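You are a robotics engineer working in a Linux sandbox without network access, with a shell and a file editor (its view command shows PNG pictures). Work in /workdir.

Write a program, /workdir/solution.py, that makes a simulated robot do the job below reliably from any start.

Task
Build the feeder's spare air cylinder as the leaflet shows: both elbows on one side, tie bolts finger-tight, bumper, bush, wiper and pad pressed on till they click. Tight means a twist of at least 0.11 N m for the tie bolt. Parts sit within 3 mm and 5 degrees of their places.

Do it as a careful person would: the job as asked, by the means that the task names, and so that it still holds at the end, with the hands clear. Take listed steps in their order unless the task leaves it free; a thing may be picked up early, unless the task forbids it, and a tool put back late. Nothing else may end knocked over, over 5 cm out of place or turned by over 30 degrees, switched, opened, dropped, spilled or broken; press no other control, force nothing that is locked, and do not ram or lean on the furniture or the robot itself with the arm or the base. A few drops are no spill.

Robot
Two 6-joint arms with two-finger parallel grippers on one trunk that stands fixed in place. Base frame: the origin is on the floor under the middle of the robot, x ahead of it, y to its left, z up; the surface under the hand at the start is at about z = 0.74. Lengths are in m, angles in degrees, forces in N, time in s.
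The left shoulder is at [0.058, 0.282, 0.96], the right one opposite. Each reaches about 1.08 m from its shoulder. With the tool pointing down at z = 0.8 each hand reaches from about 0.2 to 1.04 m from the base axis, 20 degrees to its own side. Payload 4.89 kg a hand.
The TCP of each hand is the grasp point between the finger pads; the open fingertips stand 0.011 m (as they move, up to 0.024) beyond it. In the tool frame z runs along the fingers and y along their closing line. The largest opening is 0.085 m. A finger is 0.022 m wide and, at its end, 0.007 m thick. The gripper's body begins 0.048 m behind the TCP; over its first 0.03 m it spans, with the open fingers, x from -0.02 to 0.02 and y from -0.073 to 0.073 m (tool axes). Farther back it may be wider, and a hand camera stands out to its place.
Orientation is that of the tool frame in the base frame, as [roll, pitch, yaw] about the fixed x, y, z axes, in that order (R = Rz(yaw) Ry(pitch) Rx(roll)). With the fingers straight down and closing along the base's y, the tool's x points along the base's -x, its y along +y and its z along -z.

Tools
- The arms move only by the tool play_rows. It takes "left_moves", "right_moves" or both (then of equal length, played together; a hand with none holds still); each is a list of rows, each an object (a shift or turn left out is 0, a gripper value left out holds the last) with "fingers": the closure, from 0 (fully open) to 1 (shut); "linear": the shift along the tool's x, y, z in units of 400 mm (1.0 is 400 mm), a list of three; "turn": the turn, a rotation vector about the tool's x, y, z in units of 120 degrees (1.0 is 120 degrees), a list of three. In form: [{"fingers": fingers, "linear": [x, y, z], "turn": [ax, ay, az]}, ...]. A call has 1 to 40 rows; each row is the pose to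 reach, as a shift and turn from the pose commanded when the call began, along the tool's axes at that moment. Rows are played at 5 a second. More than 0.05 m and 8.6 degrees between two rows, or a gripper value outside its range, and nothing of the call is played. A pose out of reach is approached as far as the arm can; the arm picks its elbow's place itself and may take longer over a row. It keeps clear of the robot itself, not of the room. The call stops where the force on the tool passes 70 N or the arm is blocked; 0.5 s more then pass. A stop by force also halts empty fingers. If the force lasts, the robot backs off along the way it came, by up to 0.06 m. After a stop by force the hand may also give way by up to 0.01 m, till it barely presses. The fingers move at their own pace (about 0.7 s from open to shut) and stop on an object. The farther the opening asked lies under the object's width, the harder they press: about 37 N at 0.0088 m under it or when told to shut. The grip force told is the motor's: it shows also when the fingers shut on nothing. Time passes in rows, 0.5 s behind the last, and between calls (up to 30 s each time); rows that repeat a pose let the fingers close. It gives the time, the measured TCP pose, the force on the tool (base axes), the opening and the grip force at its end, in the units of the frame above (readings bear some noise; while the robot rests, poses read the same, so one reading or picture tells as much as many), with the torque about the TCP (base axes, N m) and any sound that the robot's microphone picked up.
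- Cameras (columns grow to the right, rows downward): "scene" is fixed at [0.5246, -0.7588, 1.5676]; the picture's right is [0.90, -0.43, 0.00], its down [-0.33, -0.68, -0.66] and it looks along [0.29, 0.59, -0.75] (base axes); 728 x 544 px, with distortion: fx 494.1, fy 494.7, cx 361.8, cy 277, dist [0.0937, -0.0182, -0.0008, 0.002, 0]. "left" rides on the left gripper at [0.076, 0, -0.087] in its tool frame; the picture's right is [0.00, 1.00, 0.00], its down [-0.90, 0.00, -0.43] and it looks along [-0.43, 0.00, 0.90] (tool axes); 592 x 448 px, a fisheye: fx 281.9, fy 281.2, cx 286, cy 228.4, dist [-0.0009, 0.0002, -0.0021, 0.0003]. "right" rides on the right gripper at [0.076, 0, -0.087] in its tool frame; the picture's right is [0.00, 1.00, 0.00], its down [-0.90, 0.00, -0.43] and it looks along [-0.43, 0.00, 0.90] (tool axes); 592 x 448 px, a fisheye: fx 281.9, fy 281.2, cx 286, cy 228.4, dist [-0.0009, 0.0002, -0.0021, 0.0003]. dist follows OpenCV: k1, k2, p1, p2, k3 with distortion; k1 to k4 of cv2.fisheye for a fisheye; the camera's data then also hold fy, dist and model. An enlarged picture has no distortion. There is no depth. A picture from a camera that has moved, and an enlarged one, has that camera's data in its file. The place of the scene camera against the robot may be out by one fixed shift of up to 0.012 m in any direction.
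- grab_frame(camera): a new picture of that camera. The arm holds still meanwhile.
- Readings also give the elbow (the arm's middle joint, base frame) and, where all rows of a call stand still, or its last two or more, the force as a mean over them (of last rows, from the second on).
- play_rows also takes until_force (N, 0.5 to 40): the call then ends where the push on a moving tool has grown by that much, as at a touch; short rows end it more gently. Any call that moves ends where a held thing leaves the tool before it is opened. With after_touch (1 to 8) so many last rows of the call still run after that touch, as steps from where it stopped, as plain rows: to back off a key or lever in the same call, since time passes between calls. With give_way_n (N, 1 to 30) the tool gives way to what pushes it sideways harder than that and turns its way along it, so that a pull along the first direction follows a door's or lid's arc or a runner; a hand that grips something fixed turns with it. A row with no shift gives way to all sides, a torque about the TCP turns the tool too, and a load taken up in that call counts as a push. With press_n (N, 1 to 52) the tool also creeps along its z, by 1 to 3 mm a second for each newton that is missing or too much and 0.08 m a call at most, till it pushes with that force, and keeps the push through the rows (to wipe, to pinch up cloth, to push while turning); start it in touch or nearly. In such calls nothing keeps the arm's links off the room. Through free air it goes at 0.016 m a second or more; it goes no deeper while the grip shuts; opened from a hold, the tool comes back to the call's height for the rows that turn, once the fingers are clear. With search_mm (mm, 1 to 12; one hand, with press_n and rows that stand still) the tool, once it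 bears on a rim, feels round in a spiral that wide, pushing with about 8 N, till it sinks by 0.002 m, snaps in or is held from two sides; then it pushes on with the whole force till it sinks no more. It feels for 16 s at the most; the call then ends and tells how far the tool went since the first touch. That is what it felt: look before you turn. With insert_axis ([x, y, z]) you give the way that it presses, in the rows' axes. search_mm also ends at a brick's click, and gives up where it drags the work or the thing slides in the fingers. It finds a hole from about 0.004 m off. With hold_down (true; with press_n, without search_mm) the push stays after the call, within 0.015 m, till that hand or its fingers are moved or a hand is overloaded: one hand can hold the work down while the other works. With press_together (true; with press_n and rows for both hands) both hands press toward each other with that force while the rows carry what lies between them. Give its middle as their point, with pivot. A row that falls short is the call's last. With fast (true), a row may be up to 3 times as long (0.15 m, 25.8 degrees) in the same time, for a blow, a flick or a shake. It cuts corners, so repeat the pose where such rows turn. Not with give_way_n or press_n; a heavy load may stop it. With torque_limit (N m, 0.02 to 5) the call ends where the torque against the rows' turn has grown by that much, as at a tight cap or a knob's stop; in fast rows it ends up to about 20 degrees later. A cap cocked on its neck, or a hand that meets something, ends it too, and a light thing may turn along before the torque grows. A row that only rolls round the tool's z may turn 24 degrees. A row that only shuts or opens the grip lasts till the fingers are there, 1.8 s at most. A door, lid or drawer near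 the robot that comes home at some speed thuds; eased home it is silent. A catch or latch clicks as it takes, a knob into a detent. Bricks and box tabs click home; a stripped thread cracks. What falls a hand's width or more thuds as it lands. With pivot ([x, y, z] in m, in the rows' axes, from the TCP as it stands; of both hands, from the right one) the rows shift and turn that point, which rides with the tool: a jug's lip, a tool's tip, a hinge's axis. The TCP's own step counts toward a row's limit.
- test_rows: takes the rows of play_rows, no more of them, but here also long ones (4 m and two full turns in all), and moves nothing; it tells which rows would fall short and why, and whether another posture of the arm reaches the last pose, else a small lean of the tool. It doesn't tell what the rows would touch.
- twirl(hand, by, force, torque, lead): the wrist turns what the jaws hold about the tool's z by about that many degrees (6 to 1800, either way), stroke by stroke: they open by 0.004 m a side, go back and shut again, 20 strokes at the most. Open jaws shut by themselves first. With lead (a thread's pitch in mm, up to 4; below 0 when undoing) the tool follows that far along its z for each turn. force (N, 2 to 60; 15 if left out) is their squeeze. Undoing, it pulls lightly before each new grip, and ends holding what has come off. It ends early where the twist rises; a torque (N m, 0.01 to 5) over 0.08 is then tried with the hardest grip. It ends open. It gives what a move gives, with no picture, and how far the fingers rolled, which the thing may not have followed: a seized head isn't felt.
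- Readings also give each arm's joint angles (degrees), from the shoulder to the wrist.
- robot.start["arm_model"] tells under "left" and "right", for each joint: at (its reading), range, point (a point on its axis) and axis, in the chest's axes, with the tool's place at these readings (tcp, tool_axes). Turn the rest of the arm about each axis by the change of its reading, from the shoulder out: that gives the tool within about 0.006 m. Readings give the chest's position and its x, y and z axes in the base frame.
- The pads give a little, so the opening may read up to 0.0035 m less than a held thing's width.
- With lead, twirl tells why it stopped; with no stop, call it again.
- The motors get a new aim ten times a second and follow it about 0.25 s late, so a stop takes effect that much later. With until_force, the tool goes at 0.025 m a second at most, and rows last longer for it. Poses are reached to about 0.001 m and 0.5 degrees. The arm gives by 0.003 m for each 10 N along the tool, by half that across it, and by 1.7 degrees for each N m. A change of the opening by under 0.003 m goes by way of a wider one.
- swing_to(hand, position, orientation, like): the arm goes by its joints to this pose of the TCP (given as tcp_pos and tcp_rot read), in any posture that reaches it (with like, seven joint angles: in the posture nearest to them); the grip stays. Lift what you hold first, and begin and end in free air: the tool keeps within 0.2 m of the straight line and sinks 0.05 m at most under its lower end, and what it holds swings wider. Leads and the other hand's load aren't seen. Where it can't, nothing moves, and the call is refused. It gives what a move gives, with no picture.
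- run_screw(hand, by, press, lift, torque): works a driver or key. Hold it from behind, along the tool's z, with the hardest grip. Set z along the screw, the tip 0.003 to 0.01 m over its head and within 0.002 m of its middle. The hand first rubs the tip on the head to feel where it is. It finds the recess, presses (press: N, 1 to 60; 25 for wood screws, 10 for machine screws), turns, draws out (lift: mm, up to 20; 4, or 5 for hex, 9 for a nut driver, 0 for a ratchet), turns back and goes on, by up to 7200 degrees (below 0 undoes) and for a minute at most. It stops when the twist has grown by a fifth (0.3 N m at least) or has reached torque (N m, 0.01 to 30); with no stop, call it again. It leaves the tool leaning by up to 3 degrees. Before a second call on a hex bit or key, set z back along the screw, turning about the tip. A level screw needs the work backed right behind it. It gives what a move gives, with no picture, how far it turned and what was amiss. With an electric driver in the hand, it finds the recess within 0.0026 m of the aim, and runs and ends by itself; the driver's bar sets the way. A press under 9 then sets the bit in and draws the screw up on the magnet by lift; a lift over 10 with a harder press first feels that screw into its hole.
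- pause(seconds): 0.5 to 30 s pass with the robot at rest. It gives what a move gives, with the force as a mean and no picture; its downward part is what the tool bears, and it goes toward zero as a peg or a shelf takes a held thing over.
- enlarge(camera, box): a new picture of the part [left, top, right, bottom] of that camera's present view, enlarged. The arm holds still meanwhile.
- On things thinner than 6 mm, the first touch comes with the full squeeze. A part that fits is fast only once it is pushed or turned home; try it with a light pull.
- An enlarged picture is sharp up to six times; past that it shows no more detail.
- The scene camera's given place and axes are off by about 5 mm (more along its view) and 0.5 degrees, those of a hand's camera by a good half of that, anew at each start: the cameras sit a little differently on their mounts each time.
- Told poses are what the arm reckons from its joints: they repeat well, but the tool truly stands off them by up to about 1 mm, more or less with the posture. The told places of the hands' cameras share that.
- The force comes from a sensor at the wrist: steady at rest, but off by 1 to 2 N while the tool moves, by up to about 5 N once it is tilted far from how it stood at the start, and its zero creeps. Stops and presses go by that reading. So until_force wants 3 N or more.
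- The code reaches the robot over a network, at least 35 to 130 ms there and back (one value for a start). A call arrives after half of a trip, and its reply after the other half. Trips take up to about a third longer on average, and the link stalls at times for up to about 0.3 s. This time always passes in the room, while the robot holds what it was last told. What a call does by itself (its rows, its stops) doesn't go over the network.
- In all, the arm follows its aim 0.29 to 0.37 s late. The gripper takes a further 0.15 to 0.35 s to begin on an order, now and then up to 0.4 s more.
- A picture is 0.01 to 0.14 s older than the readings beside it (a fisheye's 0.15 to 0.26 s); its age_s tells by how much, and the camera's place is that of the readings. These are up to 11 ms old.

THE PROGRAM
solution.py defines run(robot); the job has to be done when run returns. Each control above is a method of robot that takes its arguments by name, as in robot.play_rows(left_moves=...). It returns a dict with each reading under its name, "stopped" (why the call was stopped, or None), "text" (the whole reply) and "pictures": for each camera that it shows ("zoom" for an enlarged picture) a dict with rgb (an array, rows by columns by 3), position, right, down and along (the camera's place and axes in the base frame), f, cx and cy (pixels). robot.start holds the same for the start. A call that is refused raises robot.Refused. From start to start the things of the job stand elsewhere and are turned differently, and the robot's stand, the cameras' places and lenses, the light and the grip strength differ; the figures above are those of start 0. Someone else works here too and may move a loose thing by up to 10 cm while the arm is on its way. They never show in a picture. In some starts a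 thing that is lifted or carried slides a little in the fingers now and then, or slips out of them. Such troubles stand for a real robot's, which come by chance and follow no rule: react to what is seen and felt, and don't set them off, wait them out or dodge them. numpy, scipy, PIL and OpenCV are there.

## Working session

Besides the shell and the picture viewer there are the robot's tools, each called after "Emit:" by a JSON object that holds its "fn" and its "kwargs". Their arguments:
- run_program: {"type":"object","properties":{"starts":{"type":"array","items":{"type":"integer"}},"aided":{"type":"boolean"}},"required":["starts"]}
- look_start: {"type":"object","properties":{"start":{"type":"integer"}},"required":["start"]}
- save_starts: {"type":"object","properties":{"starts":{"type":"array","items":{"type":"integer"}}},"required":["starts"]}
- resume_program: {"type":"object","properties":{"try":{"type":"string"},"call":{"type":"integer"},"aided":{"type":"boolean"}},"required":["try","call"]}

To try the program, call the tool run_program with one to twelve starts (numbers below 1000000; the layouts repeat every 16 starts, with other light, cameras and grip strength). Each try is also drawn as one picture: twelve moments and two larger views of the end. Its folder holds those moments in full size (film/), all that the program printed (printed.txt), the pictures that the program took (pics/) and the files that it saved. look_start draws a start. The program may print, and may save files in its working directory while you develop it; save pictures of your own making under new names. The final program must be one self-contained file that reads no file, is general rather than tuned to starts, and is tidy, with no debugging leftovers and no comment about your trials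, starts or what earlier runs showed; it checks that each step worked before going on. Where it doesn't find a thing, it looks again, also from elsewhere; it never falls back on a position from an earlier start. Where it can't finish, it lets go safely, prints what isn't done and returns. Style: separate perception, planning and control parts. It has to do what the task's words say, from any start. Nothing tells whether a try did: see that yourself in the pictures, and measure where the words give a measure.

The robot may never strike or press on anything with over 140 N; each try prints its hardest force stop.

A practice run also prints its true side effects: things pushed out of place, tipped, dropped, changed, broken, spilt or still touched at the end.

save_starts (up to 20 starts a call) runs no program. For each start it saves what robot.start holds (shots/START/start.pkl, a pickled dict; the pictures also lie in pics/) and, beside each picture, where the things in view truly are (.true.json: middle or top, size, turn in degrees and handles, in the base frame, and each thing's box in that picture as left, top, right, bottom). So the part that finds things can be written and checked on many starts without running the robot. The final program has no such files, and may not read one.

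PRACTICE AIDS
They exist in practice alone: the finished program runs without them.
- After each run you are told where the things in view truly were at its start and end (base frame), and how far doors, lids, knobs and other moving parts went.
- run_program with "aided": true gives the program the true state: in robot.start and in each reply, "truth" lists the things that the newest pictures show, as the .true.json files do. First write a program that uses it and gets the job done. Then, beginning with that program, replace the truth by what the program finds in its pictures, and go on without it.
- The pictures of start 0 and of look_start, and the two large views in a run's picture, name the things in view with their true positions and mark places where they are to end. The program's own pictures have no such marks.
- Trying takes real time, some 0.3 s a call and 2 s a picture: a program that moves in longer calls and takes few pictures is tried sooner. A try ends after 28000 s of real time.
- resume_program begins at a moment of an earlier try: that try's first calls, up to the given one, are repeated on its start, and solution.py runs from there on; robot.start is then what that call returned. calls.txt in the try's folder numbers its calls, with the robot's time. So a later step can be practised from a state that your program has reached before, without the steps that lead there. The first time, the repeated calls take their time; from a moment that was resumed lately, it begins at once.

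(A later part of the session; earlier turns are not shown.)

Emit:
{"fn": "run_program", "kwargs": {"starts": [136,137,138,139,140,141,142,143,144,145,146,147]}}

```text
start 136: the program ran to its end; ended at 2005 s after 1028 calls; force stops 0; side effects: none; picture: runs/055_start136/film.png
truly, at the start (base frame, m): green seal middle [0.66, 0.383, 0.76], turned -116.0 degrees; black cushion middle [0.778, -0.077, 0.746], turned 18.0 degrees; piston rod middle [0.79, 0.098, 0.833], turned -86.0 degrees; brown sensing ring middle [0.624, 0.312, 0.762], turned -116.0 degrees; white stop tube middle [0.862, 0.055, 0.751], turned 1.0 degrees; barrel middle [0.735, -0.412, 0.795], turned -39.0 degrees; front cap middle [0.451, -0.339, 0.761], turned 155.0 degrees; orange bumper middle [0.593, 0.249, 0.762], turned -116.0 degrees; flanged bush middle [0.631, -0.184, 0.754], turned -138.0 degrees; blue wiper middle [0.567, 0.195, 0.762], turned -116.0 degrees; red pusher pad middle [0.454, -0.12, 0.751], turned 116.0 degrees; tie bolt middle [0.827, -0.16, 0.831], turned -84.0 degrees; tie bolt middle [0.832, -0.204, 0.831], turned -84.0 degrees; tie bolt middle [0.837, -0.249, 0.831], turned -84.0 degrees; tie bolt middle [0.841, -0.294, 0.831], turned -84.0 degrees; peg board middle [0.616, 0.294, 0.751], turned -116.0 degrees
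truly, at the end (base frame, m): green seal middle [0.675, 0.01, 0.782], turned -21.0 degrees; piston rod middle [0.675, 0.01, 0.883], turned -101.0 degrees; barrel middle [0.675, 0.01, 0.84], turned -8.0 degrees; front cap middle [0.66, 0.01, 0.91], turned -90.0 degrees; flanged bush middle [0.675, 0.01, 0.926], turned -152.0 degrees; blue wiper middle [0.675, 0.01, 0.944], turned -105.0 degrees; red pusher pad middle [0.675, 0.01, 0.978], turned 131.0 degrees; tie bolt middle [0.699, 0.034, 0.86], turned -86.0 degrees; tie bolt middle [0.651, -0.014, 0.86], turned -52.0 degrees; tie bolt middle [0.699, -0.014, 0.86], turned -156.0 degrees; tie bolt middle [0.651, 0.034, 0.86], turned -151.0 degrees; peg board middle [0.616, 0.294, 0.751], turned -117.0 degrees
Trying again: the black cushion is not where it was.
The cylinder is built.

start 137: the program ran to its end; ended at 2142 s after 1088 calls; force stops 0; side effects: none; picture: runs/055_start137/film.png
truly, at the start (base frame, m): green seal middle [0.774, 0.343, 0.76], turned -90.0 degrees; black cushion middle [0.68, 0.298, 0.746], turned -22.0 degrees; piston rod middle [0.87, 0.147, 0.833], turned -161.0 degrees; brown sensing ring middle [0.774, 0.263, 0.762], turned -90.0 degrees; white stop tube middle [0.865, 0.389, 0.751], turned 165.0 degrees; barrel middle [0.805, -0.133, 0.795], turned 82.0 degrees; front cap middle [0.563, -0.242, 0.761], turned -25.0 degrees; orange bumper middle [0.774, 0.193, 0.762], turned -90.0 degrees; flanged bush middle [0.984, -0.3, 0.754], turned 120.0 degrees; blue wiper middle [0.774, 0.133, 0.762], turned -90.0 degrees; red pusher pad middle [0.929, -0.046, 0.751], turned 11.0 degrees; tie bolt middle [0.776, -0.212, 0.831], turned -70.0 degrees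; tie bolt middle [0.791, -0.254, 0.831], turned -70.0 degrees; tie bolt middle [0.807, -0.296, 0.831], turned -70.0 degrees; tie bolt middle [0.822, -0.339, 0.831], turned -70.0 degrees; peg board middle [0.774, 0.243, 0.751], turned -90.0 degrees
truly, at the end (base frame, m): green seal middle [0.774, 0.01, 0.782], turned 9.0 degrees; piston rod middle [0.775, 0.01, 0.883], turned -162.0 degrees; barrel middle [0.775, 0.011, 0.84], turned 106.0 degrees; front cap middle [0.76, 0.011, 0.91], turned -90.0 degrees; flanged bush middle [0.774, 0.011, 0.926], turned 120.0 degrees; blue wiper middle [0.774, 0.011, 0.944], turned -45.0 degrees; red pusher pad middle [0.775, 0.01, 0.978], turned -1.0 degrees; tie bolt middle [0.799, 0.034, 0.86], turned -175.0 degrees; tie bolt middle [0.751, -0.014, 0.86], turned -44.0 degrees; tie bolt middle [0.799, -0.014, 0.86], turned 8.0 degrees; tie bolt middle [0.751, 0.034, 0.86], turned -123.0 degrees
Trying again: the barrel left the fingers.
Trying again: the red pusher pad left the fingers.
The cylinder is built.

start 138: the program ran to its end; ended at 1896 s after 1011 calls; force stops 0; side effects: none; picture: runs/055_start138/film.png
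truly, at the start (base frame, m): green seal middle [0.587, 0.269, 0.76], turned -83.0 degrees; black cushion middle [0.62, -0.121, 0.746], turned -127.0 degrees; piston rod middle [0.672, 0.429, 0.833], turned -103.0 degrees; brown sensing ring middle [0.597, 0.189, 0.762], turned -83.0 degrees; white stop tube middle [0.854, 0.02, 0.751], turned 25.0 degrees; barrel middle [0.751, -0.274, 0.795], turned 109.0 degrees; front cap middle [0.52, -0.369, 0.761], turned -12.0 degrees; orange bumper middle [0.606, 0.12, 0.762], turned -83.0 degrees; flanged bush middle [0.987, -0.206, 0.754], turned 6.0 degrees; blue wiper middle [0.613, 0.06, 0.762], turned -83.0 degrees; red pusher pad middle [0.877, -0.302, 0.751], turned -102.0 degrees; tie bolt middle [0.842, -0.069, 0.831], turned -117.0 degrees; tie bolt middle [0.822, -0.11, 0.831], turned -117.0 degrees; tie bolt middle [0.802, -0.15, 0.831], turned -117.0 degrees; tie bolt middle [0.782, -0.19, 0.831], turned -117.0 degrees; peg board middle [0.6, 0.169, 0.751], turned -83.0 degrees
truly, at the end (base frame, m): green seal middle [0.725, -0.039, 0.782], turned -75.0 degrees; piston rod middle [0.725, -0.04, 0.883], turned -162.0 degrees; barrel middle [0.725, -0.04, 0.84], turned 124.0 degrees; front cap middle [0.71, -0.039, 0.91], turned -90.0 degrees; flanged bush middle [0.724, -0.04, 0.926], turned -7.0 degrees; blue wiper middle [0.724, -0.04, 0.944], turned -60.0 degrees; red pusher pad middle [0.725, -0.04, 0.978], turned -87.0 degrees; tie bolt middle [0.749, -0.016, 0.86], turned -135.0 degrees; tie bolt middle [0.701, -0.064, 0.86], turned -116.0 degrees; tie bolt middle [0.749, -0.064, 0.86], turned 139.0 degrees; tie bolt middle [0.701, -0.016, 0.86], turned 174.0 degrees; peg board middle [0.6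, 0.169, 0.751], turned -83.0 degrees
The cylinder is built.

start 139: the program ran to its end; ended at 1804 s after 964 calls; force stops 0; side effects: none; picture: runs/055_start139/film.png
truly, at the start (base frame, m): green seal middle [0.635, 0.371, 0.76], turned -94.0 degrees; black cushion middle [0.488, -0.026, 0.746], turned -112.0 degrees; piston rod middle [0.748, -0.037, 0.833], turned -94.0 degrees; brown sensing ring middle [0.629, 0.291, 0.762], turned -94.0 degrees; white stop tube middle [0.513, 0.293, 0.751], turned -148.0 degrees; barrel middle [0.505, -0.117, 0.795], turned -73.0 degrees; front cap middle [0.689, -0.415, 0.761], turned 16.0 degrees; orange bumper middle [0.623, 0.221, 0.762], turned -94.0 degrees; flanged bush middle [0.603, -0.228, 0.754], turned 31.0 degrees; blue wiper middle [0.619, 0.161, 0.762], turned -94.0 degrees; red pusher pad middle [0.45, -0.281, 0.751], turned 6.0 degrees; tie bolt middle [0.712, -0.192, 0.831], turned -56.0 degrees; tie bolt middle [0.737, -0.23, 0.831], turned -56.0 degrees; tie bolt middle [0.762, -0.267, 0.831], turned -56.0 degrees; tie bolt middle [0.787, -0.304, 0.831], turned -56.0 degrees; bolt holder middle [0.747, -0.248, 0.765], turned -56.0 degrees
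truly, at the end (base frame, m): green seal middle [0.625, -0.04, 0.782], turned -169.0 degrees; piston rod middle [0.625, -0.04, 0.883], turned -79.0 degrees; barrel middle [0.625, -0.04, 0.84], turned -74.0 degrees; front cap middle [0.61, -0.039, 0.91], turned -90.0 degrees; flanged bush middle [0.624, -0.04, 0.926], turned 30.0 degrees; blue wiper middle [0.624, -0.04, 0.944], turned -82.0 degrees; red pusher pad middle [0.625, -0.04, 0.978], turned 37.0 degrees; tie bolt middle [0.649, -0.016, 0.86], turned -28.0 degrees; tie bolt middle [0.601, -0.064, 0.86], turned -12.0 degrees; tie bolt middle [0.649, -0.064, 0.86], turned -101.0 degrees; tie bolt middle [0.601, -0.016, 0.86], turned -127.0 degrees; peg board middle [0.627, 0.272, 0.751], turned -94.0 degrees
The cylinder is built.

start 140: the program ran to its end; ended at 1953 s after 1032 calls; force stops 0; side effects: none; picture: runs/055_start140/film.png
truly, at the start (base frame, m): green seal middle [0.703, 0.335, 0.76], turned -112.0 degrees; black cushion middle [0.886, -0.071, 0.746], turned 105.0 degrees; piston rod middle [0.945, 0.064, 0.833], turned -7.0 degrees; brown sensing ring middle [0.673, 0.261, 0.762], turned -112.0 degrees; white stop tube middle [0.809, 0.313, 0.751], turned 29.0 degrees; barrel middle [0.72, -0.171, 0.795], turned -73.0 degrees; front cap middle [0.748, -0.3, 0.761], turned 5.0 degrees; orange bumper middle [0.647, 0.196, 0.762], turned -112.0 degrees; flanged bush middle [0.675, -0.444, 0.754], turned -126.0 degrees; blue wiper middle [0.625, 0.14, 0.762], turned -112.0 degrees; red pusher pad middle [0.823, -0.46, 0.751], turned 102.0 degrees; tie bolt middle [0.908, -0.217, 0.831], turned -83.0 degrees; tie bolt middle [0.914, -0.262, 0.831],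 turned -83.0 degrees; tie bolt middle [0.919, -0.306, 0.831], turned -83.0 degrees; tie bolt middle [0.925, -0.351, 0.831], turned -83.0 degrees; peg board middle [0.666, 0.243, 0.751], turned -112.0 degrees
truly, at the end (base frame, m): green seal middle [0.775, -0.04, 0.782], turned 164.0 degrees; piston rod middle [0.775, -0.04, 0.883], turned -21.0 degrees; barrel middle [0.774, -0.04, 0.84], turned -74.0 degrees; front cap middle [0.76, -0.039, 0.91], turned -90.0 degrees; flanged bush middle [0.774, -0.04, 0.926], turned -111.0 degrees; blue wiper middle [0.774, -0.04, 0.944], turned -94.0 degrees; red pusher pad middle [0.775, -0.04, 0.978], turned 132.0 degrees; tie bolt middle [0.799, -0.016, 0.86], turned -53.0 degrees; tie bolt middle [0.751, -0.064, 0.86], turned -38.0 degrees; tie bolt middle [0.799, -0.064, 0.86], turned 10.0 degrees; tie bolt middle [0.751, -0.016, 0.86], turned -149.0 degrees
Trying again: the black cushion is not where it was.
Trying again: the black cushion does not sit right.
The cylinder is built.

start 141: the program ran to its end; ended at 2428 s after 1184 calls; force stops 0; side effects: none; picture: runs/055_start141/film.png
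truly, at the start (base frame, m): green seal middle [0.622, 0.469, 0.76], turned -91.0 degrees; black cushion middle [0.822, -0.156, 0.746], turned 60.0 degrees; piston rod middle [0.785, 0.446, 0.833], turned 75.0 degrees; brown sensing ring middle [0.621, 0.389, 0.762], turned -91.0 degrees; white stop tube middle [0.483, 0.349, 0.751], turned -27.0 degrees; barrel middle [0.565, -0.08, 0.795], turned -78.0 degrees; front cap middle [0.598, -0.305, 0.761], turned -53.0 degrees; orange bumper middle [0.62, 0.319, 0.762], turned -91.0 degrees; flanged bush middle [0.59, -0.191, 0.754], turned 0.0 degrees; blue wiper middle [0.619, 0.259, 0.762], turned -91.0 degrees; red pusher pad middle [0.796, -0.306, 0.751], turned 4.0 degrees; tie bolt middle [0.724, -0.078, 0.831], turned -85.0 degrees; tie bolt middle [0.728, -0.123, 0.831], turned -85.0 degrees; tie bolt middle [0.731, -0.168, 0.831], turned -85.0 degrees; tie bolt middle [0.735, -0.213, 0.831], turned -85.0 degrees; peg board middle [0.621, 0.369, 0.751], turned -91.0 degrees
truly, at the end (base frame, m): green seal middle [0.625, 0.06, 0.782], turned -19.0 degrees; piston rod middle [0.625, 0.06, 0.883], turned 60.0 degrees; barrel middle [0.625, 0.06, 0.84], turned 34.0 degrees; front cap middle [0.61, 0.061, 0.91], turned -90.0 degrees; flanged bush middle [0.625, 0.061, 0.926], turned -15.0 degrees; blue wiper middle [0.625, 0.061, 0.944], turned -93.0 degrees; red pusher pad middle [0.625, 0.06, 0.978], turned 40.0 degrees; tie bolt middle [0.649, 0.084, 0.86], turned -131.0 degrees; tie bolt middle [0.601, 0.036, 0.86], turned -69.0 degrees; tie bolt middle [0.649, 0.036, 0.86], turned -173.0 degrees; tie bolt middle [0.601, 0.084, 0.86], turned -148.0 degrees; peg board middle [0.622, 0.369, 0.751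], turned -91.0 degrees
Trying again: the barrel left the fingers.
Trying again: the tie bolt 3 left the fingers.
Trying again: the red pusher pad left the fingers.
Trying again: the red pusher pad left the fingers.
The cylinder is built.

start 142: the program ran to its end; ended at 1991 s after 1019 calls; force stops 0; side effects: none; picture: runs/055_start142/film.png
truly, at the start (base frame, m): green seal middle [0.674, 0.326, 0.76], turned -103.0 degrees; black cushion middle [0.762, 0.519, 0.746], turned -76.0 degrees; piston rod middle [0.891, 0.184, 0.833], turned 137.0 degrees; brown sensing ring middle [0.655, 0.248, 0.762], turned -103.0 degrees; white stop tube middle [0.897, 0.4, 0.751], turned -126.0 degrees; barrel middle [0.893, 0.01, 0.795], turned -32.0 degrees; front cap middle [0.546, 0.0, 0.761], turned -150.0 degrees; orange bumper middle [0.639, 0.18, 0.762], turned -103.0 degrees; flanged bush middle [0.723, -0.11, 0.754], turned -128.0 degrees; blue wiper middle [0.625, 0.121, 0.762], turned -103.0 degrees; red pusher pad middle [0.972, -0.248, 0.751], turned 101.0 degrees; tie bolt middle [0.83, -0.122, 0.831], turned -76.0 degrees; tie bolt middle [0.84, -0.166, 0.831], turned -76.0 degrees; tie bolt middle [0.851, -0.209, 0.831], turned -76.0 degrees; tie bolt middle [0.862, -0.253, 0.831], turned -76.0 degrees; peg board middle [0.651, 0.228, 0.751], turned -103.0 degrees
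truly, at the end (base frame, m): green seal middle [0.775, 0.06, 0.782], turned -140.0 degrees; piston rod middle [0.775, 0.06, 0.883], turned 122.0 degrees; barrel middle [0.775, 0.06, 0.84], turned 29.0 degrees; front cap middle [0.76, 0.06, 0.91], turned -90.0 degrees; flanged bush middle [0.774, 0.06, 0.926], turned -98.0 degrees; blue wiper middle [0.774, 0.06, 0.944], turned -90.0 degrees; red pusher pad middle [0.775, 0.06, 0.978], turned 131.0 degrees; tie bolt middle [0.799, 0.084, 0.86], turned 180.0 degrees; tie bolt middle [0.751, 0.036, 0.86], turned -44.0 degrees; tie bolt middle [0.799, 0.036, 0.86], turned -11.0 degrees; tie bolt middle [0.751, 0.084, 0.86], turned -113.0 degrees
The cylinder is built.

start 143: the program ran to its end; ended at 1804 s after 963 calls; force stops 0; side effects: none; picture: runs/055_start143/film.png
truly, at the start (base frame, m): green seal middle [0.668, 0.335, 0.76], turned -87.0 degrees; black cushion middle [0.847, 0.108, 0.746], turned 168.0 degrees; piston rod middle [1.047, 0.278, 0.833], turned -124.0 degrees; brown sensing ring middle [0.673, 0.255, 0.762], turned -87.0 degrees; white stop tube middle [0.88, 0.284, 0.751], turned 173.0 degrees; barrel middle [0.943, -0.058, 0.795], turned -40.0 degrees; front cap middle [0.718, -0.022, 0.761], turned -160.0 degrees; orange bumper middle [0.677, 0.185, 0.762], turned -87.0 degrees; flanged bush middle [0.98, -0.244, 0.754], turned -163.0 degrees; blue wiper middle [0.68, 0.125, 0.762], turned -87.0 degrees; red pusher pad middle [0.991, -0.359, 0.751], turned 110.0 degrees; tie bolt middle [0.901, -0.161, 0.831], turned -92.0 degrees; tie bolt middle [0.9, -0.206, 0.831], turned -92.0 degrees; tie bolt middle [0.899, -0.251, 0.831], turned -92.0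 degrees; tie bolt middle [0.897, -0.296, 0.831], turned -92.0 degrees; peg board middle [0.674, 0.235, 0.751], turned -87.0 degrees
truly, at the end (base frame, m): green seal middle [0.825, -0.04, 0.782], turned -84.0 degrees; piston rod middle [0.825, -0.04, 0.883], turned -124.0 degrees; barrel middle [0.825, -0.04, 0.84], turned 20.0 degrees; front cap middle [0.81, -0.039, 0.91], turned -90.0 degrees; flanged bush middle [0.824, -0.04, 0.926], turned -162.0 degrees; blue wiper middle [0.824, -0.04, 0.944], turned -71.0 degrees; red pusher pad middle [0.825, -0.04, 0.978], turned 125.0 degrees; tie bolt middle [0.849, -0.016, 0.86], turned 156.0 degrees; tie bolt middle [0.801, -0.064, 0.86], turned -47.0 degrees; tie bolt middle [0.849, -0.064, 0.86], turned -15.0 degrees; tie bolt middle [0.801, -0.016, 0.86], turned -132.0 degrees
The cylinder is built.

start 144: the program ran to its end; ended at 2377 s after 1182 calls; force stops 0; side effects: none; picture: runs/055_start144/film.png
truly, at the start (base frame, m): green seal middle [0.752, 0.35, 0.76], turned -84.0 degrees; black cushion middle [0.728, -0.164, 0.746], turned -51.0 degrees; piston rod middle [0.866, 0.105, 0.833], turned -145.0 degrees; brown sensing ring middle [0.76, 0.27, 0.762], turned -84.0 degrees; white stop tube middle [0.706, 0.064, 0.751], turned -139.0 degrees; barrel middle [0.92, -0.18, 0.795], turned 167.0 degrees; front cap middle [0.76, -0.509, 0.761], turned 7.0 degrees; orange bumper middle [0.767, 0.201, 0.762], turned -84.0 degrees; flanged bush middle [0.953, -0.372, 0.754], turned -175.0 degrees; blue wiper middle [0.773, 0.141, 0.762], turned -84.0 degrees; red pusher pad middle [0.573, -0.178, 0.751], turned -144.0 degrees; tie bolt middle [0.797, -0.264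, 0.831], turned -109.0 degrees; tie bolt middle [0.782, -0.306, 0.831], turned -109.0 degrees; tie bolt middle [0.767, -0.349, 0.831], turned -109.0 degrees; tie bolt middle [0.753, -0.391, 0.831], turned -109.0 degrees; peg board middle [0.762, 0.25, 0.751], turned -84.0 degrees
truly, at the end (base frame, m): green seal middle [0.774, -0.04, 0.782], turned -78.0 degrees; piston rod middle [0.775, -0.04, 0.883], turned -161.0 degrees; barrel middle [0.775, -0.04, 0.84], turned -179.0 degrees; front cap middle [0.76, -0.039, 0.91], turned -90.0 degrees; flanged bush middle [0.971, -0.421, 0.754], turned -167.0 degrees; blue wiper middle [0.773, 0.142, 0.762], turned -85.0 degrees; red pusher pad middle [0.573, -0.178, 0.751], turned -144.0 degrees; tie bolt middle [0.751, -0.064, 0.86], turned -111.0 degrees; tie bolt middle [0.799, -0.064, 0.86], turned -1.0 degrees; tie bolt middle [0.751, -0.016, 0.86], turned -180.0 degrees; tie bolt middle [0.799, -0.016, 0.86], turned -81.0 degrees
Trying again: the flanged bush is not where it was.
Trying again: the flanged bush is not where it was.
Trying again: the flanged bush is not where it was.
Trying again: the flanged bush is not where it was.
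Trying again: the flanged bush is not where it was.
Trying again: the flanged bush is not where it was.
Trying again: the flanged bush is not where it was.
Stopped: the flanged bush could not be fitted.
Not done: the flanged bush is not fitted; the blue wiper is not fitted; the red pusher pad is not fitted.

start 145: the program ran to its end; ended at 1875 s after 1046 calls; force stops 0; side effects: none; picture: runs/055_start145/film.png
truly, at the start (base frame, m): green seal middle [0.695, 0.458, 0.76], turned -80.0 degrees; black cushion middle [0.892, 0.488, 0.746], turned -174.0 degrees; piston rod middle [0.653, 0.151, 0.833], turned 67.0 degrees; brown sensing ring middle [0.709, 0.379, 0.762], turned -80.0 degrees; white stop tube middle [0.958, 0.118, 0.751], turned -98.0 degrees; barrel middle [0.693, -0.223, 0.795], turned -179.0 degrees; front cap middle [0.588, -0.187, 0.761], turned 56.0 degrees; orange bumper middle [0.721, 0.31, 0.762], turned -80.0 degrees; flanged bush middle [0.752, -0.408, 0.754], turned 45.0 degrees; blue wiper middle [0.731, 0.251, 0.762], turned -80.0 degrees; red pusher pad middle [0.957, -0.294, 0.751], turned 166.0 degrees; tie bolt middle [0.79, -0.109, 0.831], turned -68.0 degrees; tie bolt middle [0.806, -0.151, 0.831], turned -68.0 degrees; tie bolt middle [0.823, -0.193, 0.831], turned -68.0 degrees; tie bolt middle [0.839, -0.234, 0.831], turned -68.0 degrees; peg board middle [0.712, 0.36, 0.751], turned -80.0 degrees
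truly, at the end (base frame, m): green seal middle [0.774, 0.06, 0.782], turned -166.0 degrees; piston rod middle [0.775, 0.06, 0.883], turned 67.0 degrees; barrel middle [0.775, 0.06, 0.84], turned -166.0 degrees; front cap middle [0.76, 0.061, 0.91], turned -90.0 degrees; flanged bush middle [0.774, 0.061, 0.926], turned 60.0 degrees; blue wiper middle [0.774, 0.061, 0.944], turned -81.0 degrees; red pusher pad middle [0.775, 0.06, 0.978], turned -133.0 degrees; tie bolt middle [0.799, 0.084, 0.86], turned -174.0 degrees; tie bolt middle [0.751, 0.036, 0.86], turned -45.0 degrees; tie bolt middle [0.799, 0.036, 0.86], turned -11.0 degrees; tie bolt middle [0.751, 0.084, 0.86], turned -109.0 degrees
The cylinder is built.

start 146: the program ran to its end; ended at 1910 s after 1021 calls; force stops 0; side effects: none; picture: runs/055_start146/film.png
truly, at the start (base frame, m): green seal middle [0.665, 0.404, 0.76], turned -89.0 degrees; black cushion middle [0.86, 0.206, 0.746], turned -37.0 degrees; piston rod middle [0.76, 0.196, 0.833], turned 129.0 degrees; brown sensing ring middle [0.666, 0.324, 0.762], turned -89.0 degrees; white stop tube middle [0.578, 0.252, 0.751], turned -138.0 degrees; barrel middle [0.838, 0.094, 0.795], turned -168.0 degrees; front cap middle [0.581, -0.133, 0.761], turned -80.0 degrees; orange bumper middle [0.667, 0.254, 0.762], turned -89.0 degrees; flanged bush middle [0.656, -0.321, 0.754], turned -159.0 degrees; blue wiper middle [0.668, 0.194, 0.762], turned -89.0 degrees; red pusher pad middle [0.53, -0.01, 0.751], turned 37.0 degrees; tie bolt middle [0.794, -0.094, 0.831], turned -70.0 degrees; tie bolt middle [0.809, -0.137, 0.831], turned -70.0 degrees; tie bolt middle [0.825, -0.179, 0.831], turned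 -70.0 degrees; tie bolt middle [0.841, -0.221, 0.831], turned -70.0 degrees; peg board middle [0.666, 0.304, 0.751], turned -89.0 degrees
truly, at the end (base frame, m): green seal middle [0.675, 0.06, 0.782], turned 16.0 degrees; piston rod middle [0.675, 0.06, 0.883], turned 115.0 degrees; barrel middle [0.675, 0.06, 0.84], turned 175.0 degrees; front cap middle [0.66, 0.061, 0.91], turned -90.0 degrees; flanged bush middle [0.674, 0.061, 0.926], turned -159.0 degrees; blue wiper middle [0.674, 0.061, 0.944], turned -75.0 degrees; red pusher pad middle [0.675, 0.061, 0.978], turned 37.0 degrees; tie bolt middle [0.699, 0.084, 0.86], turned -170.0 degrees; tie bolt middle [0.651, 0.036, 0.86], turned -52.0 degrees; tie bolt middle [0.699, 0.036, 0.86], turned -110.0 degrees; tie bolt middle [0.651, 0.084, 0.86], turned -135.0 degrees
Trying again: the barrel is not where it was.
The cylinder is built.

start 147: the program ran to its end; ended at 1824 s after 965 calls; force stops 0; side effects: none; picture: runs/055_start147/film.png
truly, at the start (base frame, m): green seal middle [0.717, 0.354, 0.76], turned -90.0 degrees; black cushion middle [0.716, 0.08, 0.746], turned -79.0 degrees; piston rod middle [0.866, -0.033, 0.833], turned -67.0 degrees; brown sensing ring middle [0.716, 0.274, 0.762], turned -90.0 degrees; white stop tube middle [0.921, 0.081, 0.751], turned -46.0 degrees; barrel middle [0.595, -0.003, 0.795], turned -41.0 degrees; front cap middle [0.584, -0.223, 0.761], turned 145.0 degrees; orange bumper middle [0.716, 0.204, 0.762], turned -90.0 degrees; flanged bush middle [0.62, -0.121, 0.754], turned -98.0 degrees; blue wiper middle [0.715, 0.144, 0.762], turned -90.0 degrees; red pusher pad middle [0.635, -0.414, 0.751], turned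 110.0 degrees; tie bolt middle [0.866, -0.168, 0.831], turned -75.0 degrees; tie bolt middle [0.878, -0.211, 0.831], turned -75.0 degrees; tie bolt middle [0.889, -0.255, 0.831], turned -75.0 degrees; tie bolt middle [0.901, -0.298, 0.831], turned -75.0 degrees; peg board middle [0.716, 0.254, 0.751], turned -90.0 degrees
truly, at the end (base frame, m): green seal middle [0.725, -0.04, 0.782], turned -76.0 degrees; piston rod middle [0.725, -0.04, 0.883], turned -67.0 degrees; barrel middle [0.725, -0.039, 0.84], turned -56.0 degrees; front cap middle [0.71, -0.04, 0.91], turned -90.0 degrees; flanged bush middle [0.724, -0.04, 0.926], turned -113.0 degrees; blue wiper middle [0.724, -0.04, 0.944], turned -76.0 degrees; red pusher pad middle [0.725, -0.04, 0.978], turned 140.0 degrees; tie bolt middle [0.749, -0.016, 0.86], turned -75.0 degrees; tie bolt middle [0.701, -0.064, 0.86], turned -44.0 degrees; tie bolt middle [0.749, -0.064, 0.86], turned -147.0 degrees; tie bolt middle [0.701, -0.016, 0.86], turned -143.0 degrees
The cylinder is built.
```

```bash
cd /workdir; ls runs/055_start144; ls runs/055_start144/pics | grep png | tail -80 | tr '\n' ' '; grep -n "enlarge\|grab" runs/055_start144/calls.txt | tail -75 | cut -c1-110
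```

```text
calls.txt
film
film.png
pics
printed.txt
solution.py
1183_zoom.png 1186_zoom.png 1189_zoom.png 118_zoom.png 1192_zoom.png 1195_zoom.png 1198_zoom.png 1203_zoom.png 1207_left.png 1210_left.png 1213_left.png 1218_right.png 121_zoom.png 1221_right.png 1224_right.png 1227_zoom.png 1230_zoom.png 1233_zoom.png 1236_zoom.png 1239_zoom.png 1242_zoom.png 1246_zoom.png 126_left.png 131_zoom.png 138_zoom.png 147_zoom.png 154_zoom.png 158_right.png 163_zoom.png 170_zoom.png 179_zoom.png 184_left.png 188_zoom.png 196_zoom.png 198_zoom.png 206_zoom.png 209_left.png 214_zoom.png 221_zoom.png 230_zoom.png 233_left.png 237_zoom.png 245_zoom.png 255_left.png 259_zoom.png 267_zoom.png 275_zoom.png 280_right.png 284_zoom.png 291_zoom.png 301_zoom.png 304_right.png 309_zoom.png 316_zoom.png 325_zoom.png 328_right.png 332_zoom.png 339_zoom.png 341_zoom.png 350_zoom.png 355_left.png 358_left.png 361_left.png 367_right.png 370_right.png 373_right.png 378_zoom.png 385_zoom.png 387_zoom.png 395_zoom.png 398_right.png 403_zoom.png 410_zoom.png 412_zoom.png 420_zoom.png 424_right.png 428_zoom.png 435_zoom.png 437_zoom.png 445_zoom.png 369:369 726.0 s enlarge
377:377 740.2 s enlarge
380:380 746.5 s grab_frame
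384:384 752.1 s enlarge
391:391 765.7 s enlarge
393:393 766.9 s enlarge
401:401 780.6 s enlarge
954:954 1809.3 s grab_frame
958:958 1815.8 s enlarge
963:963 1828.5 s grab_frame
966:966 1832.6 s grab_frame
969:969 1836.7 s grab_frame
974:974 1846.6 s grab_frame
977:977 1850.7 s grab_frame
980:980 1855.6 s grab_frame
984:984 1878.1 s enlarge
988:988 1887.8 s grab_frame
991:991 1891.7 s grab_frame
994:994 1895.6 s grab_frame
999:999 1905.7 s grab_frame
1002:1002 1909.6 s grab_frame
1005:1005 1914.3 s grab_frame
1009:1009 1935.8 s enlarge
1013:1013 1945.5 s grab_frame
1016:1016 1949.4 s grab_frame
1019:1019 1953.5 s grab_frame
1024:1024 1963.6 s grab_frame
1027:1027 1967.5 s grab_frame
1030:1030 1972.3 s grab_frame
1033:1033 1988.6 s enlarge
1036:1036 1993.7 s enlarge
1039:1039 1996.8 s enlarge
1042:1042 2001.5 s enlarge
1045:1045 2007.2 s enlarge
1048:1048 2010.3 s enlarge
1052:1052 2046.2 s enlarge
1056:1056 2055.6 s grab_frame
1059:1059 2059.7 s grab_frame
1062:1062 2063.8 s grab_frame
1067:1067 2073.5 s grab_frame
1070:1070 2077.6 s grab_frame
1073:1073 2082.5 s grab_frame
1076:1076 2098.4 s enlarge
1079:1079 2103.5 s enlarge
1082:1082 2106.6 s enlarge
1085:1085 2111.3 s enlarge
1088:1088 2117.0 s enlarge
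1091:1091 2120.1 s enlarge
1095:1095 2155.3 s enlarge
1099:1099 2165.1 s grab_frame
1102:1102 2169.0 s grab_frame
1105:1105 2172.9 s grab_frame
1110:1110 2182.4 s grab_frame
1113:1113 2186.3 s grab_frame
1116:1116 2191.1 s grab_frame
1119:1119 2206.6 s enlarge
1122:1122 2211.7 s enlarge
1125:1125 2214.8 s enlarge
1128:1128 2219.5 s enlarge
1131:1131 2225.2 s enlarge
1134:1134 2228.3 s enlarge
1138:1138 2262.7 s enlarge
1142:1142 2272.2 s grab_frame
1145:1145 2276.3 s grab_frame
1148:1148 2280.4 s grab_frame
1153:1153 2290.1 s grab_frame
1156:1156 2294.3 s grab_frame
1159:1159 2299.2 s grab_frame
1162:1162 2314.6 s enlarge
1165:1165 2319.7 s enlarge
1168:1168 2322.8 s enlarge
1171:1171 2327.5 s enlarge
1174:1174 2333.2 s enlarge
1177:1177 2336.3 s enlarge
1181:1181 2370.7 s enlarge
```

```bash
cd /workdir; cat dev/d1_top.py
```

```text
class TopView:
    """Wide pictures laid over one another on level planes; columns run along x and rows along y."""

    CELL = 2 * MM
    CORNER = np.array([0.27, -0.76])
    SIZE = (496, 784)

    def __init__(self, views, height):
        self.views, self.height = views, height
        self.masks = [self._open_part(view) for view in views]
        self.bare = np.max([likeness(self._lay(view.hues, pixels), "teal") * (weight > 0.1)
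                            for view, pixels, weight in self._planes(0.0)], axis=0) > 0.5

    @staticmethod
    def _open_part(view):
        mask = view.within(np.dstack(np.meshgrid(*map(np.arange, view.size)))).astype(np.uint8)
        gripper, tool = view.gripper
        for box in gripper.boxes:
            corners = view.project(tool.to_world(box_surface(box, 0.01)))
            cv2.fillConvexPoly(mask, cv2.convexHull(corners.astype(np.int32)), 0)
        return cv2.erode(mask, np.ones((7, 7), np.uint8)).astype(np.float32)

    @staticmethod
    def _lay(image, pixels):
        return cv2.remap(image, pixels, None, cv2.INTER_LINEAR)

    def place(self, column, row, rise=0.0):
        x, y = self.CORNER[0] + self.CELL * column, self.CORNER[1] + self.CELL * row
        return np.stack([x, y, 0 * x + self.height + rise], -1)

    def _planes(self, rise):
        """For each view: where the cells of a plane lie in it, and how well it sees them."""
        coarse = self.place(*np.meshgrid(*(np.arange(3.5, size, 8) for size in self.SIZE)), rise)
        for view, mask in zip(self.views, self.masks):
            pixels = cv2.resize(view.project(coarse).astype(np.float32), self.SIZE)
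            steepness = cv2.resize(unit(view.frame.p - coarse)[..., 2].astype(np.float32) ** 5, self.SIZE)
            yield view, pixels, self._lay(mask, pixels) * steepness

    def layers(self, rise, colour):
        """The colour's likeness and the edge field on a plane, as means over the views."""
        total, weights = 0, 0.02
        for view, pixels, weight in self._planes(rise):
            layers = [self._lay(likeness(view.hues, colour), pixels), edge_field(self._lay(view.tones, pixels), 3)]
            total, weights = total + np.dstack(layers) * weight[..., None], weights + weight
        return cv2.split(total / weights[..., None])

    def _stencils(self, face, heading):
        half = int(face.size * MM / self.CELL) + 6
        fine = np.arange(-3 * half - 1, 3 * half + 2) * self.CELL / MM / 3
        x, y = np.einsum("ji,jkl->ikl", about_z(heading)[:2, :2], np.meshgrid(fine, fine))
        cover = cv2.resize(face.covers(x, y).astype(np.float32), (2 * half + 1,) * 2, interpolation=cv2.INTER_AREA)
        beside = cv2.dilate(cover, np.ones((9, 9))) - cv2.dilate(cover, np.ones((3, 3)))
        gy, gx = np.gradient(cv2.GaussianBlur(cover, (0, 0), 0.6))
        slope = np.hypot(gx, gy) + 1e-6
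        return (cover / cover.sum() - 0.5 * beside / beside.sum(),
                (gx * gx - gy * gy) / slope / slope.sum(), 2 * gx * gy / slope / slope.sum())

    def candidates(self, face, foot, area):
        """The likeliest frames, with their scores, of a thing with that face whose foot is that high."""
        layers = self.layers(foot + face.height * MM, face.colour)
        best, headings = np.zeros_like(layers[0]), np.zeros_like(layers[0])
        for heading in face.headings:
            colour, cosine, sine = (cv2.filter2D(layer, -1, stencil)
                                    for layer, stencil in zip(layers, self._stencils(face, heading)))
            score = np.maximum(colour, 0) * (cosine + sine) * area
            headings[score > best] = heading
            best = np.maximum(best, score)
        return [(score, upright(self.place(column, row, foot), headings[row, column]))
                for score, row, column in peaks(best, 0.4 * best.max())[:4]]


def peaks(scores, least=0.0):
    """The peaks of a picture of scores as (score, row, column), highest first."""
    rows, columns = np.nonzero((scores == cv2.dilate(scores, np.ones((21, 21)))) & (scores > max(least, 0.08)))
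    return sorted(zip(scores[rows, columns], rows, columns), reverse=True)


def disc(diameter):
    cells = int(diameter / TopView.CELL) | 1
    return cv2.getStructuringElement(cv2.MORPH_ELLIPSE, (cells, cells))


class Survey:
    """Finds the things on the bench in a set of wide pictures, and enters them in its map."""

    def __init__(self, views, bench):
        self.views, self.bench = views, bench
        self.top = TopView(views, bench.height)
        self.cells = self.top.place(*np.meshgrid(*map(np.arange, TopView.SIZE)))

    def _views_of(self, frame):
        steepest = sorted(self.views, key=lambda view: -unit(view.frame.p - frame.p)[2])
        return steepest[:2] + [view for view in steepest[2:] if unit(view.frame.p - frame.p)[2] > 0.7]

    def _under(self, thing, frame, margin):
        cover = np.zeros(self.cells.shape[:2], np.uint8)
        skin = (frame.to_world(thing.shape.skin)[:, :2] - TopView.CORNER) / TopView.CELL
        cv2.fillConvexPoly(cover, cv2.convexHull(skin.round().astype(np.int32)), 1)
        return cv2.dilate(cover, disc(2 * margin)) > 0

    def _options(self, thing, foot, area):
        """Where the thing may stand, as (quality, thing, frame)."""
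        for score, frame in self.top.candidates(thing.face, foot * MM, area):
            if thing in (FIXTURE, CAP):
                frame = turned_to_elbow(self._views_of(frame), thing, frame)
            sighting = measure(self._views_of(frame), thing.shape, [frame], STANDING, 0)
            if sighting.support > 0.33 and score * sighting.support > 0.075:
                yield score * sighting.support, thing, sighting.frame

    def _taken(self, thing, frame):
        """Whether something else is known to stand there."""
        for other, place in self.bench.places.items():
            if abs(place.p[2] - frame.p[2]) < 4 * MM:
                for face, offset in ((other.face, place.to_local(frame.p)), (thing.face, frame.to_local(place.p))):
                    if replace(face, inner=0).covers(*offset[:2] / MM):
                        return True
        return False

    def _enter(self, options):
        for _, thing, frame in sorted(options, key=lambda option: -option[0]):
            if thing not in self.bench.places and not self._taken(thing, frame):
                self.bench.places[thing] = frame

    def _enter_bolts(self):
        wanted = [bolt for bolt in BOLTS if bolt not in self.bench.places]
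        holder, sightings = self.bench.places[HOLDER], []
        for along in HOLDER_HOLES:
            hole = upright(holder.to_world(np.array([along, 0, BOLTS[0].foot]) * MM))
            sighting = measure(self._views_of(hole), BOLT_SHAPE, [hole], LEANING, 0.006, [(HOLDER.shape, holder)])
            head = sighting.frame.to_world(BOLTS[0].face.points())
            shares = [share for share in (view.colour_share(head, "teal") for view in self._views_of(hole)) if share is not None]
            if sighting.support > 0.4 and shares and np.mean(shares) < 0.5 and sighting.frame.lean < 6:
                sightings.append(sighting)
        sightings = sorted(sightings, key=lambda sighting: -sighting.support)[:len(wanted)]
        for bolt, sighting in zip(wanted, sorted(sightings, key=lambda sighting: -sighting.frame.p[1])):
            self.bench.places[bolt] = sighting.frame

    def _blocked(self):
        """The cells that are not bare bench, and those of them that belong to something bulky."""
        blocked = cv2.morphologyEx((~self.top.bare).astype(np.uint8), cv2.MORPH_OPEN, disc(0.008))
        blocked = cv2.morphologyEx(blocked, cv2.MORPH_CLOSE, disc(0.02))
        blocked[self._under(FIXTURE, self.bench.fixture, 0.01)] = 0
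        return blocked, cv2.morphologyEx(blocked, cv2.MORPH_OPEN, disc(0.125))

    def enter_surroundings(self):
        """The bench's edges, and points on the bulky things: the leaflet slopes back, the rest is upright."""
        blocked, bulky = self._blocked()
        columns, rows = (np.nonzero(self.top.bare.sum(axis) > 100)[0][[0, -1]] for axis in (0, 1))
        self.bench.edges = self.top.place(columns, rows)[:, :2].T
        clutter = cv2.dilate(bulky, disc(0.06)) & blocked
        for thing, frame in self.bench.places.items():
            clutter[self._under(thing, frame, 0.012) & (bulky == 0)] = 0
        clutter = cv2.dilate(cv2.morphologyEx(clutter, cv2.MORPH_OPEN, disc(0.02)), disc(0.012))
        depth = cv2.distanceTransform(clutter, cv2.DIST_L2, 3) * TopView.CELL
        white = cv2.blur((self.top.layers(0.0, "grey")[0] - 0.4) * clutter, (45, 45)) > 0
        heights = np.where(white, np.minimum(0.008 + 2 * TopView.CELL * np.cumsum(clutter, axis=1), 0.275), 0.15)
        chosen = np.zeros_like(white)
        chosen[rows[0] + 12:rows[1] - 12:5, columns[0]:columns[1] - 12:5] = True
        chosen &= (clutter > 0) & (depth < 0.16) & (self.cells[..., 0] > self.bench.fixture.p[0])
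        rim = chosen & (depth < 0.013)
        self.bench.clutter = np.vstack([self.cells[chosen] + heights[chosen, None] * UP] + [
            self.cells[rim & (heights > rise)] + rise * UP for rise in np.arange(0.005, 0.275, 0.015)])

    def enter_all(self):
        """Looks for every thing that has no place in the map yet."""
        if FIXTURE not in self.bench.places:
            self._enter(self._options(FIXTURE, 0, 1))
            if FIXTURE not in self.bench.places:
                return
        _, bulky = self._blocked()
        for things in (RACKS, LEAFLET_ORDER):
            wanted = [thing for thing in things if thing not in self.bench.places and thing not in BOLTS]
            self._enter(option for thing in wanted for foot in {thing.foot, 0}
                        for option in self._options(thing, foot, 1 - bulky))
        if HOLDER in self.bench.places:
            self._enter_bolts()
        self.enter_surroundings()

    def hints(self, earlier, part):
        """Where the part may lie, likeliest first: at patches of its colour that an earlier survey did not show."""
        rise, blur = part.shape.radius, 0.4 * part.shape.bulk / TopView.CELL
        area = in_boxes(self.cells[..., :2], [self.bench.edges + [0.015, -0.015]]) * (1.0 - earlier._blocked()[1])
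        for thing, frame in self.bench.places.items():
            if isinstance(thing, Part) and thing is not part:
                area[self._under(thing, frame, 0.012 if thing in self.bench.fitted else 0.002)] = 0
        now, then = (cv2.GaussianBlur(survey.top.layers(rise, part.face.colour)[0], (0, 0), blur) for survey in (self, earlier))
        gain, was_bare = now - cv2.dilate(then, disc(0.01)), cv2.blur(earlier.top.bare * 1.0, (9, 9))
        scores = (gain - cv2.GaussianBlur(np.maximum(gain, 0), (0, 0), 3 * blur)) * (0.6 + 0.4 * was_bare) * area
        spots = [self.top.place(column, row, rise) for _, row, column in peaks(scores)[:8]]
        if part in BOLTS:
            shanks = self.top.candidates(LYING_SHANK, 0, area * was_bare)[:2]
            spots[2:2] = [shank.to_world(np.array([end, 0, rise])) for _, shank in shanks for end in (-0.085, 0.085)]
        return spots

    def refine(self):
        """Measures the loose things again, as after the cameras have been calibrated."""
        for thing in self.bench.loose():
            frame = self.bench.places[thing]
            spread = LEANING if thing in BOLTS else STANDING
            sighting = measure(self._views_of(frame), thing.shape, [frame], spread, 0.008, self.bench.bodies(thing))
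            if sighting.support > 0.45:
                self.bench.places[thing] = sighting.frame
```

```bash
cd /workdir; ls runs/055_start144/pics | grep "^1[0-9][0-9][0-9]_zoom.png" | tr '\n' ' '; rm -f pics/m.png; python3 - <<'E'
import cv2,numpy as np
ims=[cv2.resize(cv2.imread(f'/workdir/runs/055_start144/pics/{n}_zoom.png'),(420,420)) for n in (1023,1049,1246,1227,1230,1236)]
cv2.imwrite('/workdir/pics/m.png',np.vstack([np.hstack(ims[:3]),np.hstack(ims[3:])]))
E
cat runs/055_start144/pics/1246_zoom.json; sed -n 954,960p runs/055_start144/calls.txt;  sed -n 1178,1182p runs/055_start144/calls.txt
```

```text
1018_zoom.png 1045_zoom.png 1071_zoom.png 1095_zoom.png 1098_zoom.png 1101_zoom.png 1104_zoom.png 1107_zoom.png 1110_zoom.png 1115_zoom.png 1139_zoom.png 1142_zoom.png 1145_zoom.png 1148_zoom.png 1151_zoom.png 1154_zoom.png 1159_zoom.png 1183_zoom.png 1186_zoom.png 1189_zoom.png 1192_zoom.png 1195_zoom.png 1198_zoom.png 1203_zoom.png 1227_zoom.png 1230_zoom.png 1233_zoom.png 1236_zoom.png 1239_zoom.png 1242_zoom.png 1246_zoom.png {"position": [0.8852, -0.3337, 0.8278], "right": [0.709, 0.7052, 0.0012], "down": [0.233, -0.2358, 0.9435], "along": [0.6657, -0.6687, -0.3314], "f": 1503.4, "cx": 310.4, "cy": 599.5, "age_s": 0.214}954 1809.3 s grab_frame
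955 1811.1 s play_rows
956 1814.6 s play_rows
957 1815.7 s pause
958 1815.8 s enlarge
959 1823.2 s play_rows
960 1825.5 s play_rows
1178 2363.2 s play_rows
1179 2369.6 s play_rows
1180 2370.7 s pause
1181 2370.7 s enlarge
1182 2376.6 s play_rows[ WARN:0@0.023] global loadsave.cpp:275 findDecoder imread_('/workdir/runs/055_start144/pics/1023_zoom.png'): can't open/read file: check file path/integrity
Traceback (most recent call last):
  File "<stdin>", line 2, in <module>
cv2.error: OpenCV(4.12.0) /io/opencv/modules/imgproc/src/resize.cpp:4208: error: (-215:Assertion failed) !ssize.empty() in function 'resize'
```

View /workdir/pics/m.png

```text
The path /workdir/pics/m.png does not exist. Please provide a valid path.
```

```bash
cd /workdir; rm -f pics/m.png; python3 - <<'E'
import cv2,numpy as np
ims=[cv2.resize(cv2.imread(f'/workdir/runs/055_start144/pics/{n}_zoom.png'),(420,420)) for n in (1018,1045,1246,1227,1230,1236)]
cv2.imwrite('/workdir/pics/m.png',np.vstack([np.hstack(ims[:3]),np.hstack(ims[3:])]))
E
for n in 1018 1045 1071 1115; do cat runs/055_start144/pics/${n}_zoom.json; echo; done
```

```text
{"position": [0.8894, -0.3357, 0.9055], "right": [0.5002, 0.866, 0.0037], "down": [0.7799, -0.4523, 0.4327], "along": [0.3764, -0.2136, -0.9015], "f": 1642.2, "cx": 314.1, "cy": 258.6, "age_s": 0.222}
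{"position": [0.9166, -0.3252, 0.8583], "right": [0.8648, 0.5022, -0.0008], "down": [0.2842, -0.4881, 0.8252], "along": [0.4141, -0.7138, -0.5648], "f": 1607.1, "cx": 329.2, "cy": 536.1, "age_s": 0.215}
{"position": [0.9164, -0.3257, 0.8592], "right": [0.8646, 0.5024, 0.0], "down": [0.2851, -0.4905, 0.8235], "along": [0.4137, -0.712, -0.5673], "f": 1609.2, "cx": 317.0, "cy": 536.1, "age_s": 0.222}
{"position": [0.8968, -0.339, 0.8591], "right": [0.7358, 0.6771, 0.0045], "down": [0.3815, -0.4201, 0.8234], "along": [0.5593, -0.6042, -0.5675], "f": 1627.6, "cx": 320.6, "cy": 529.4, "age_s": 0.221}
```

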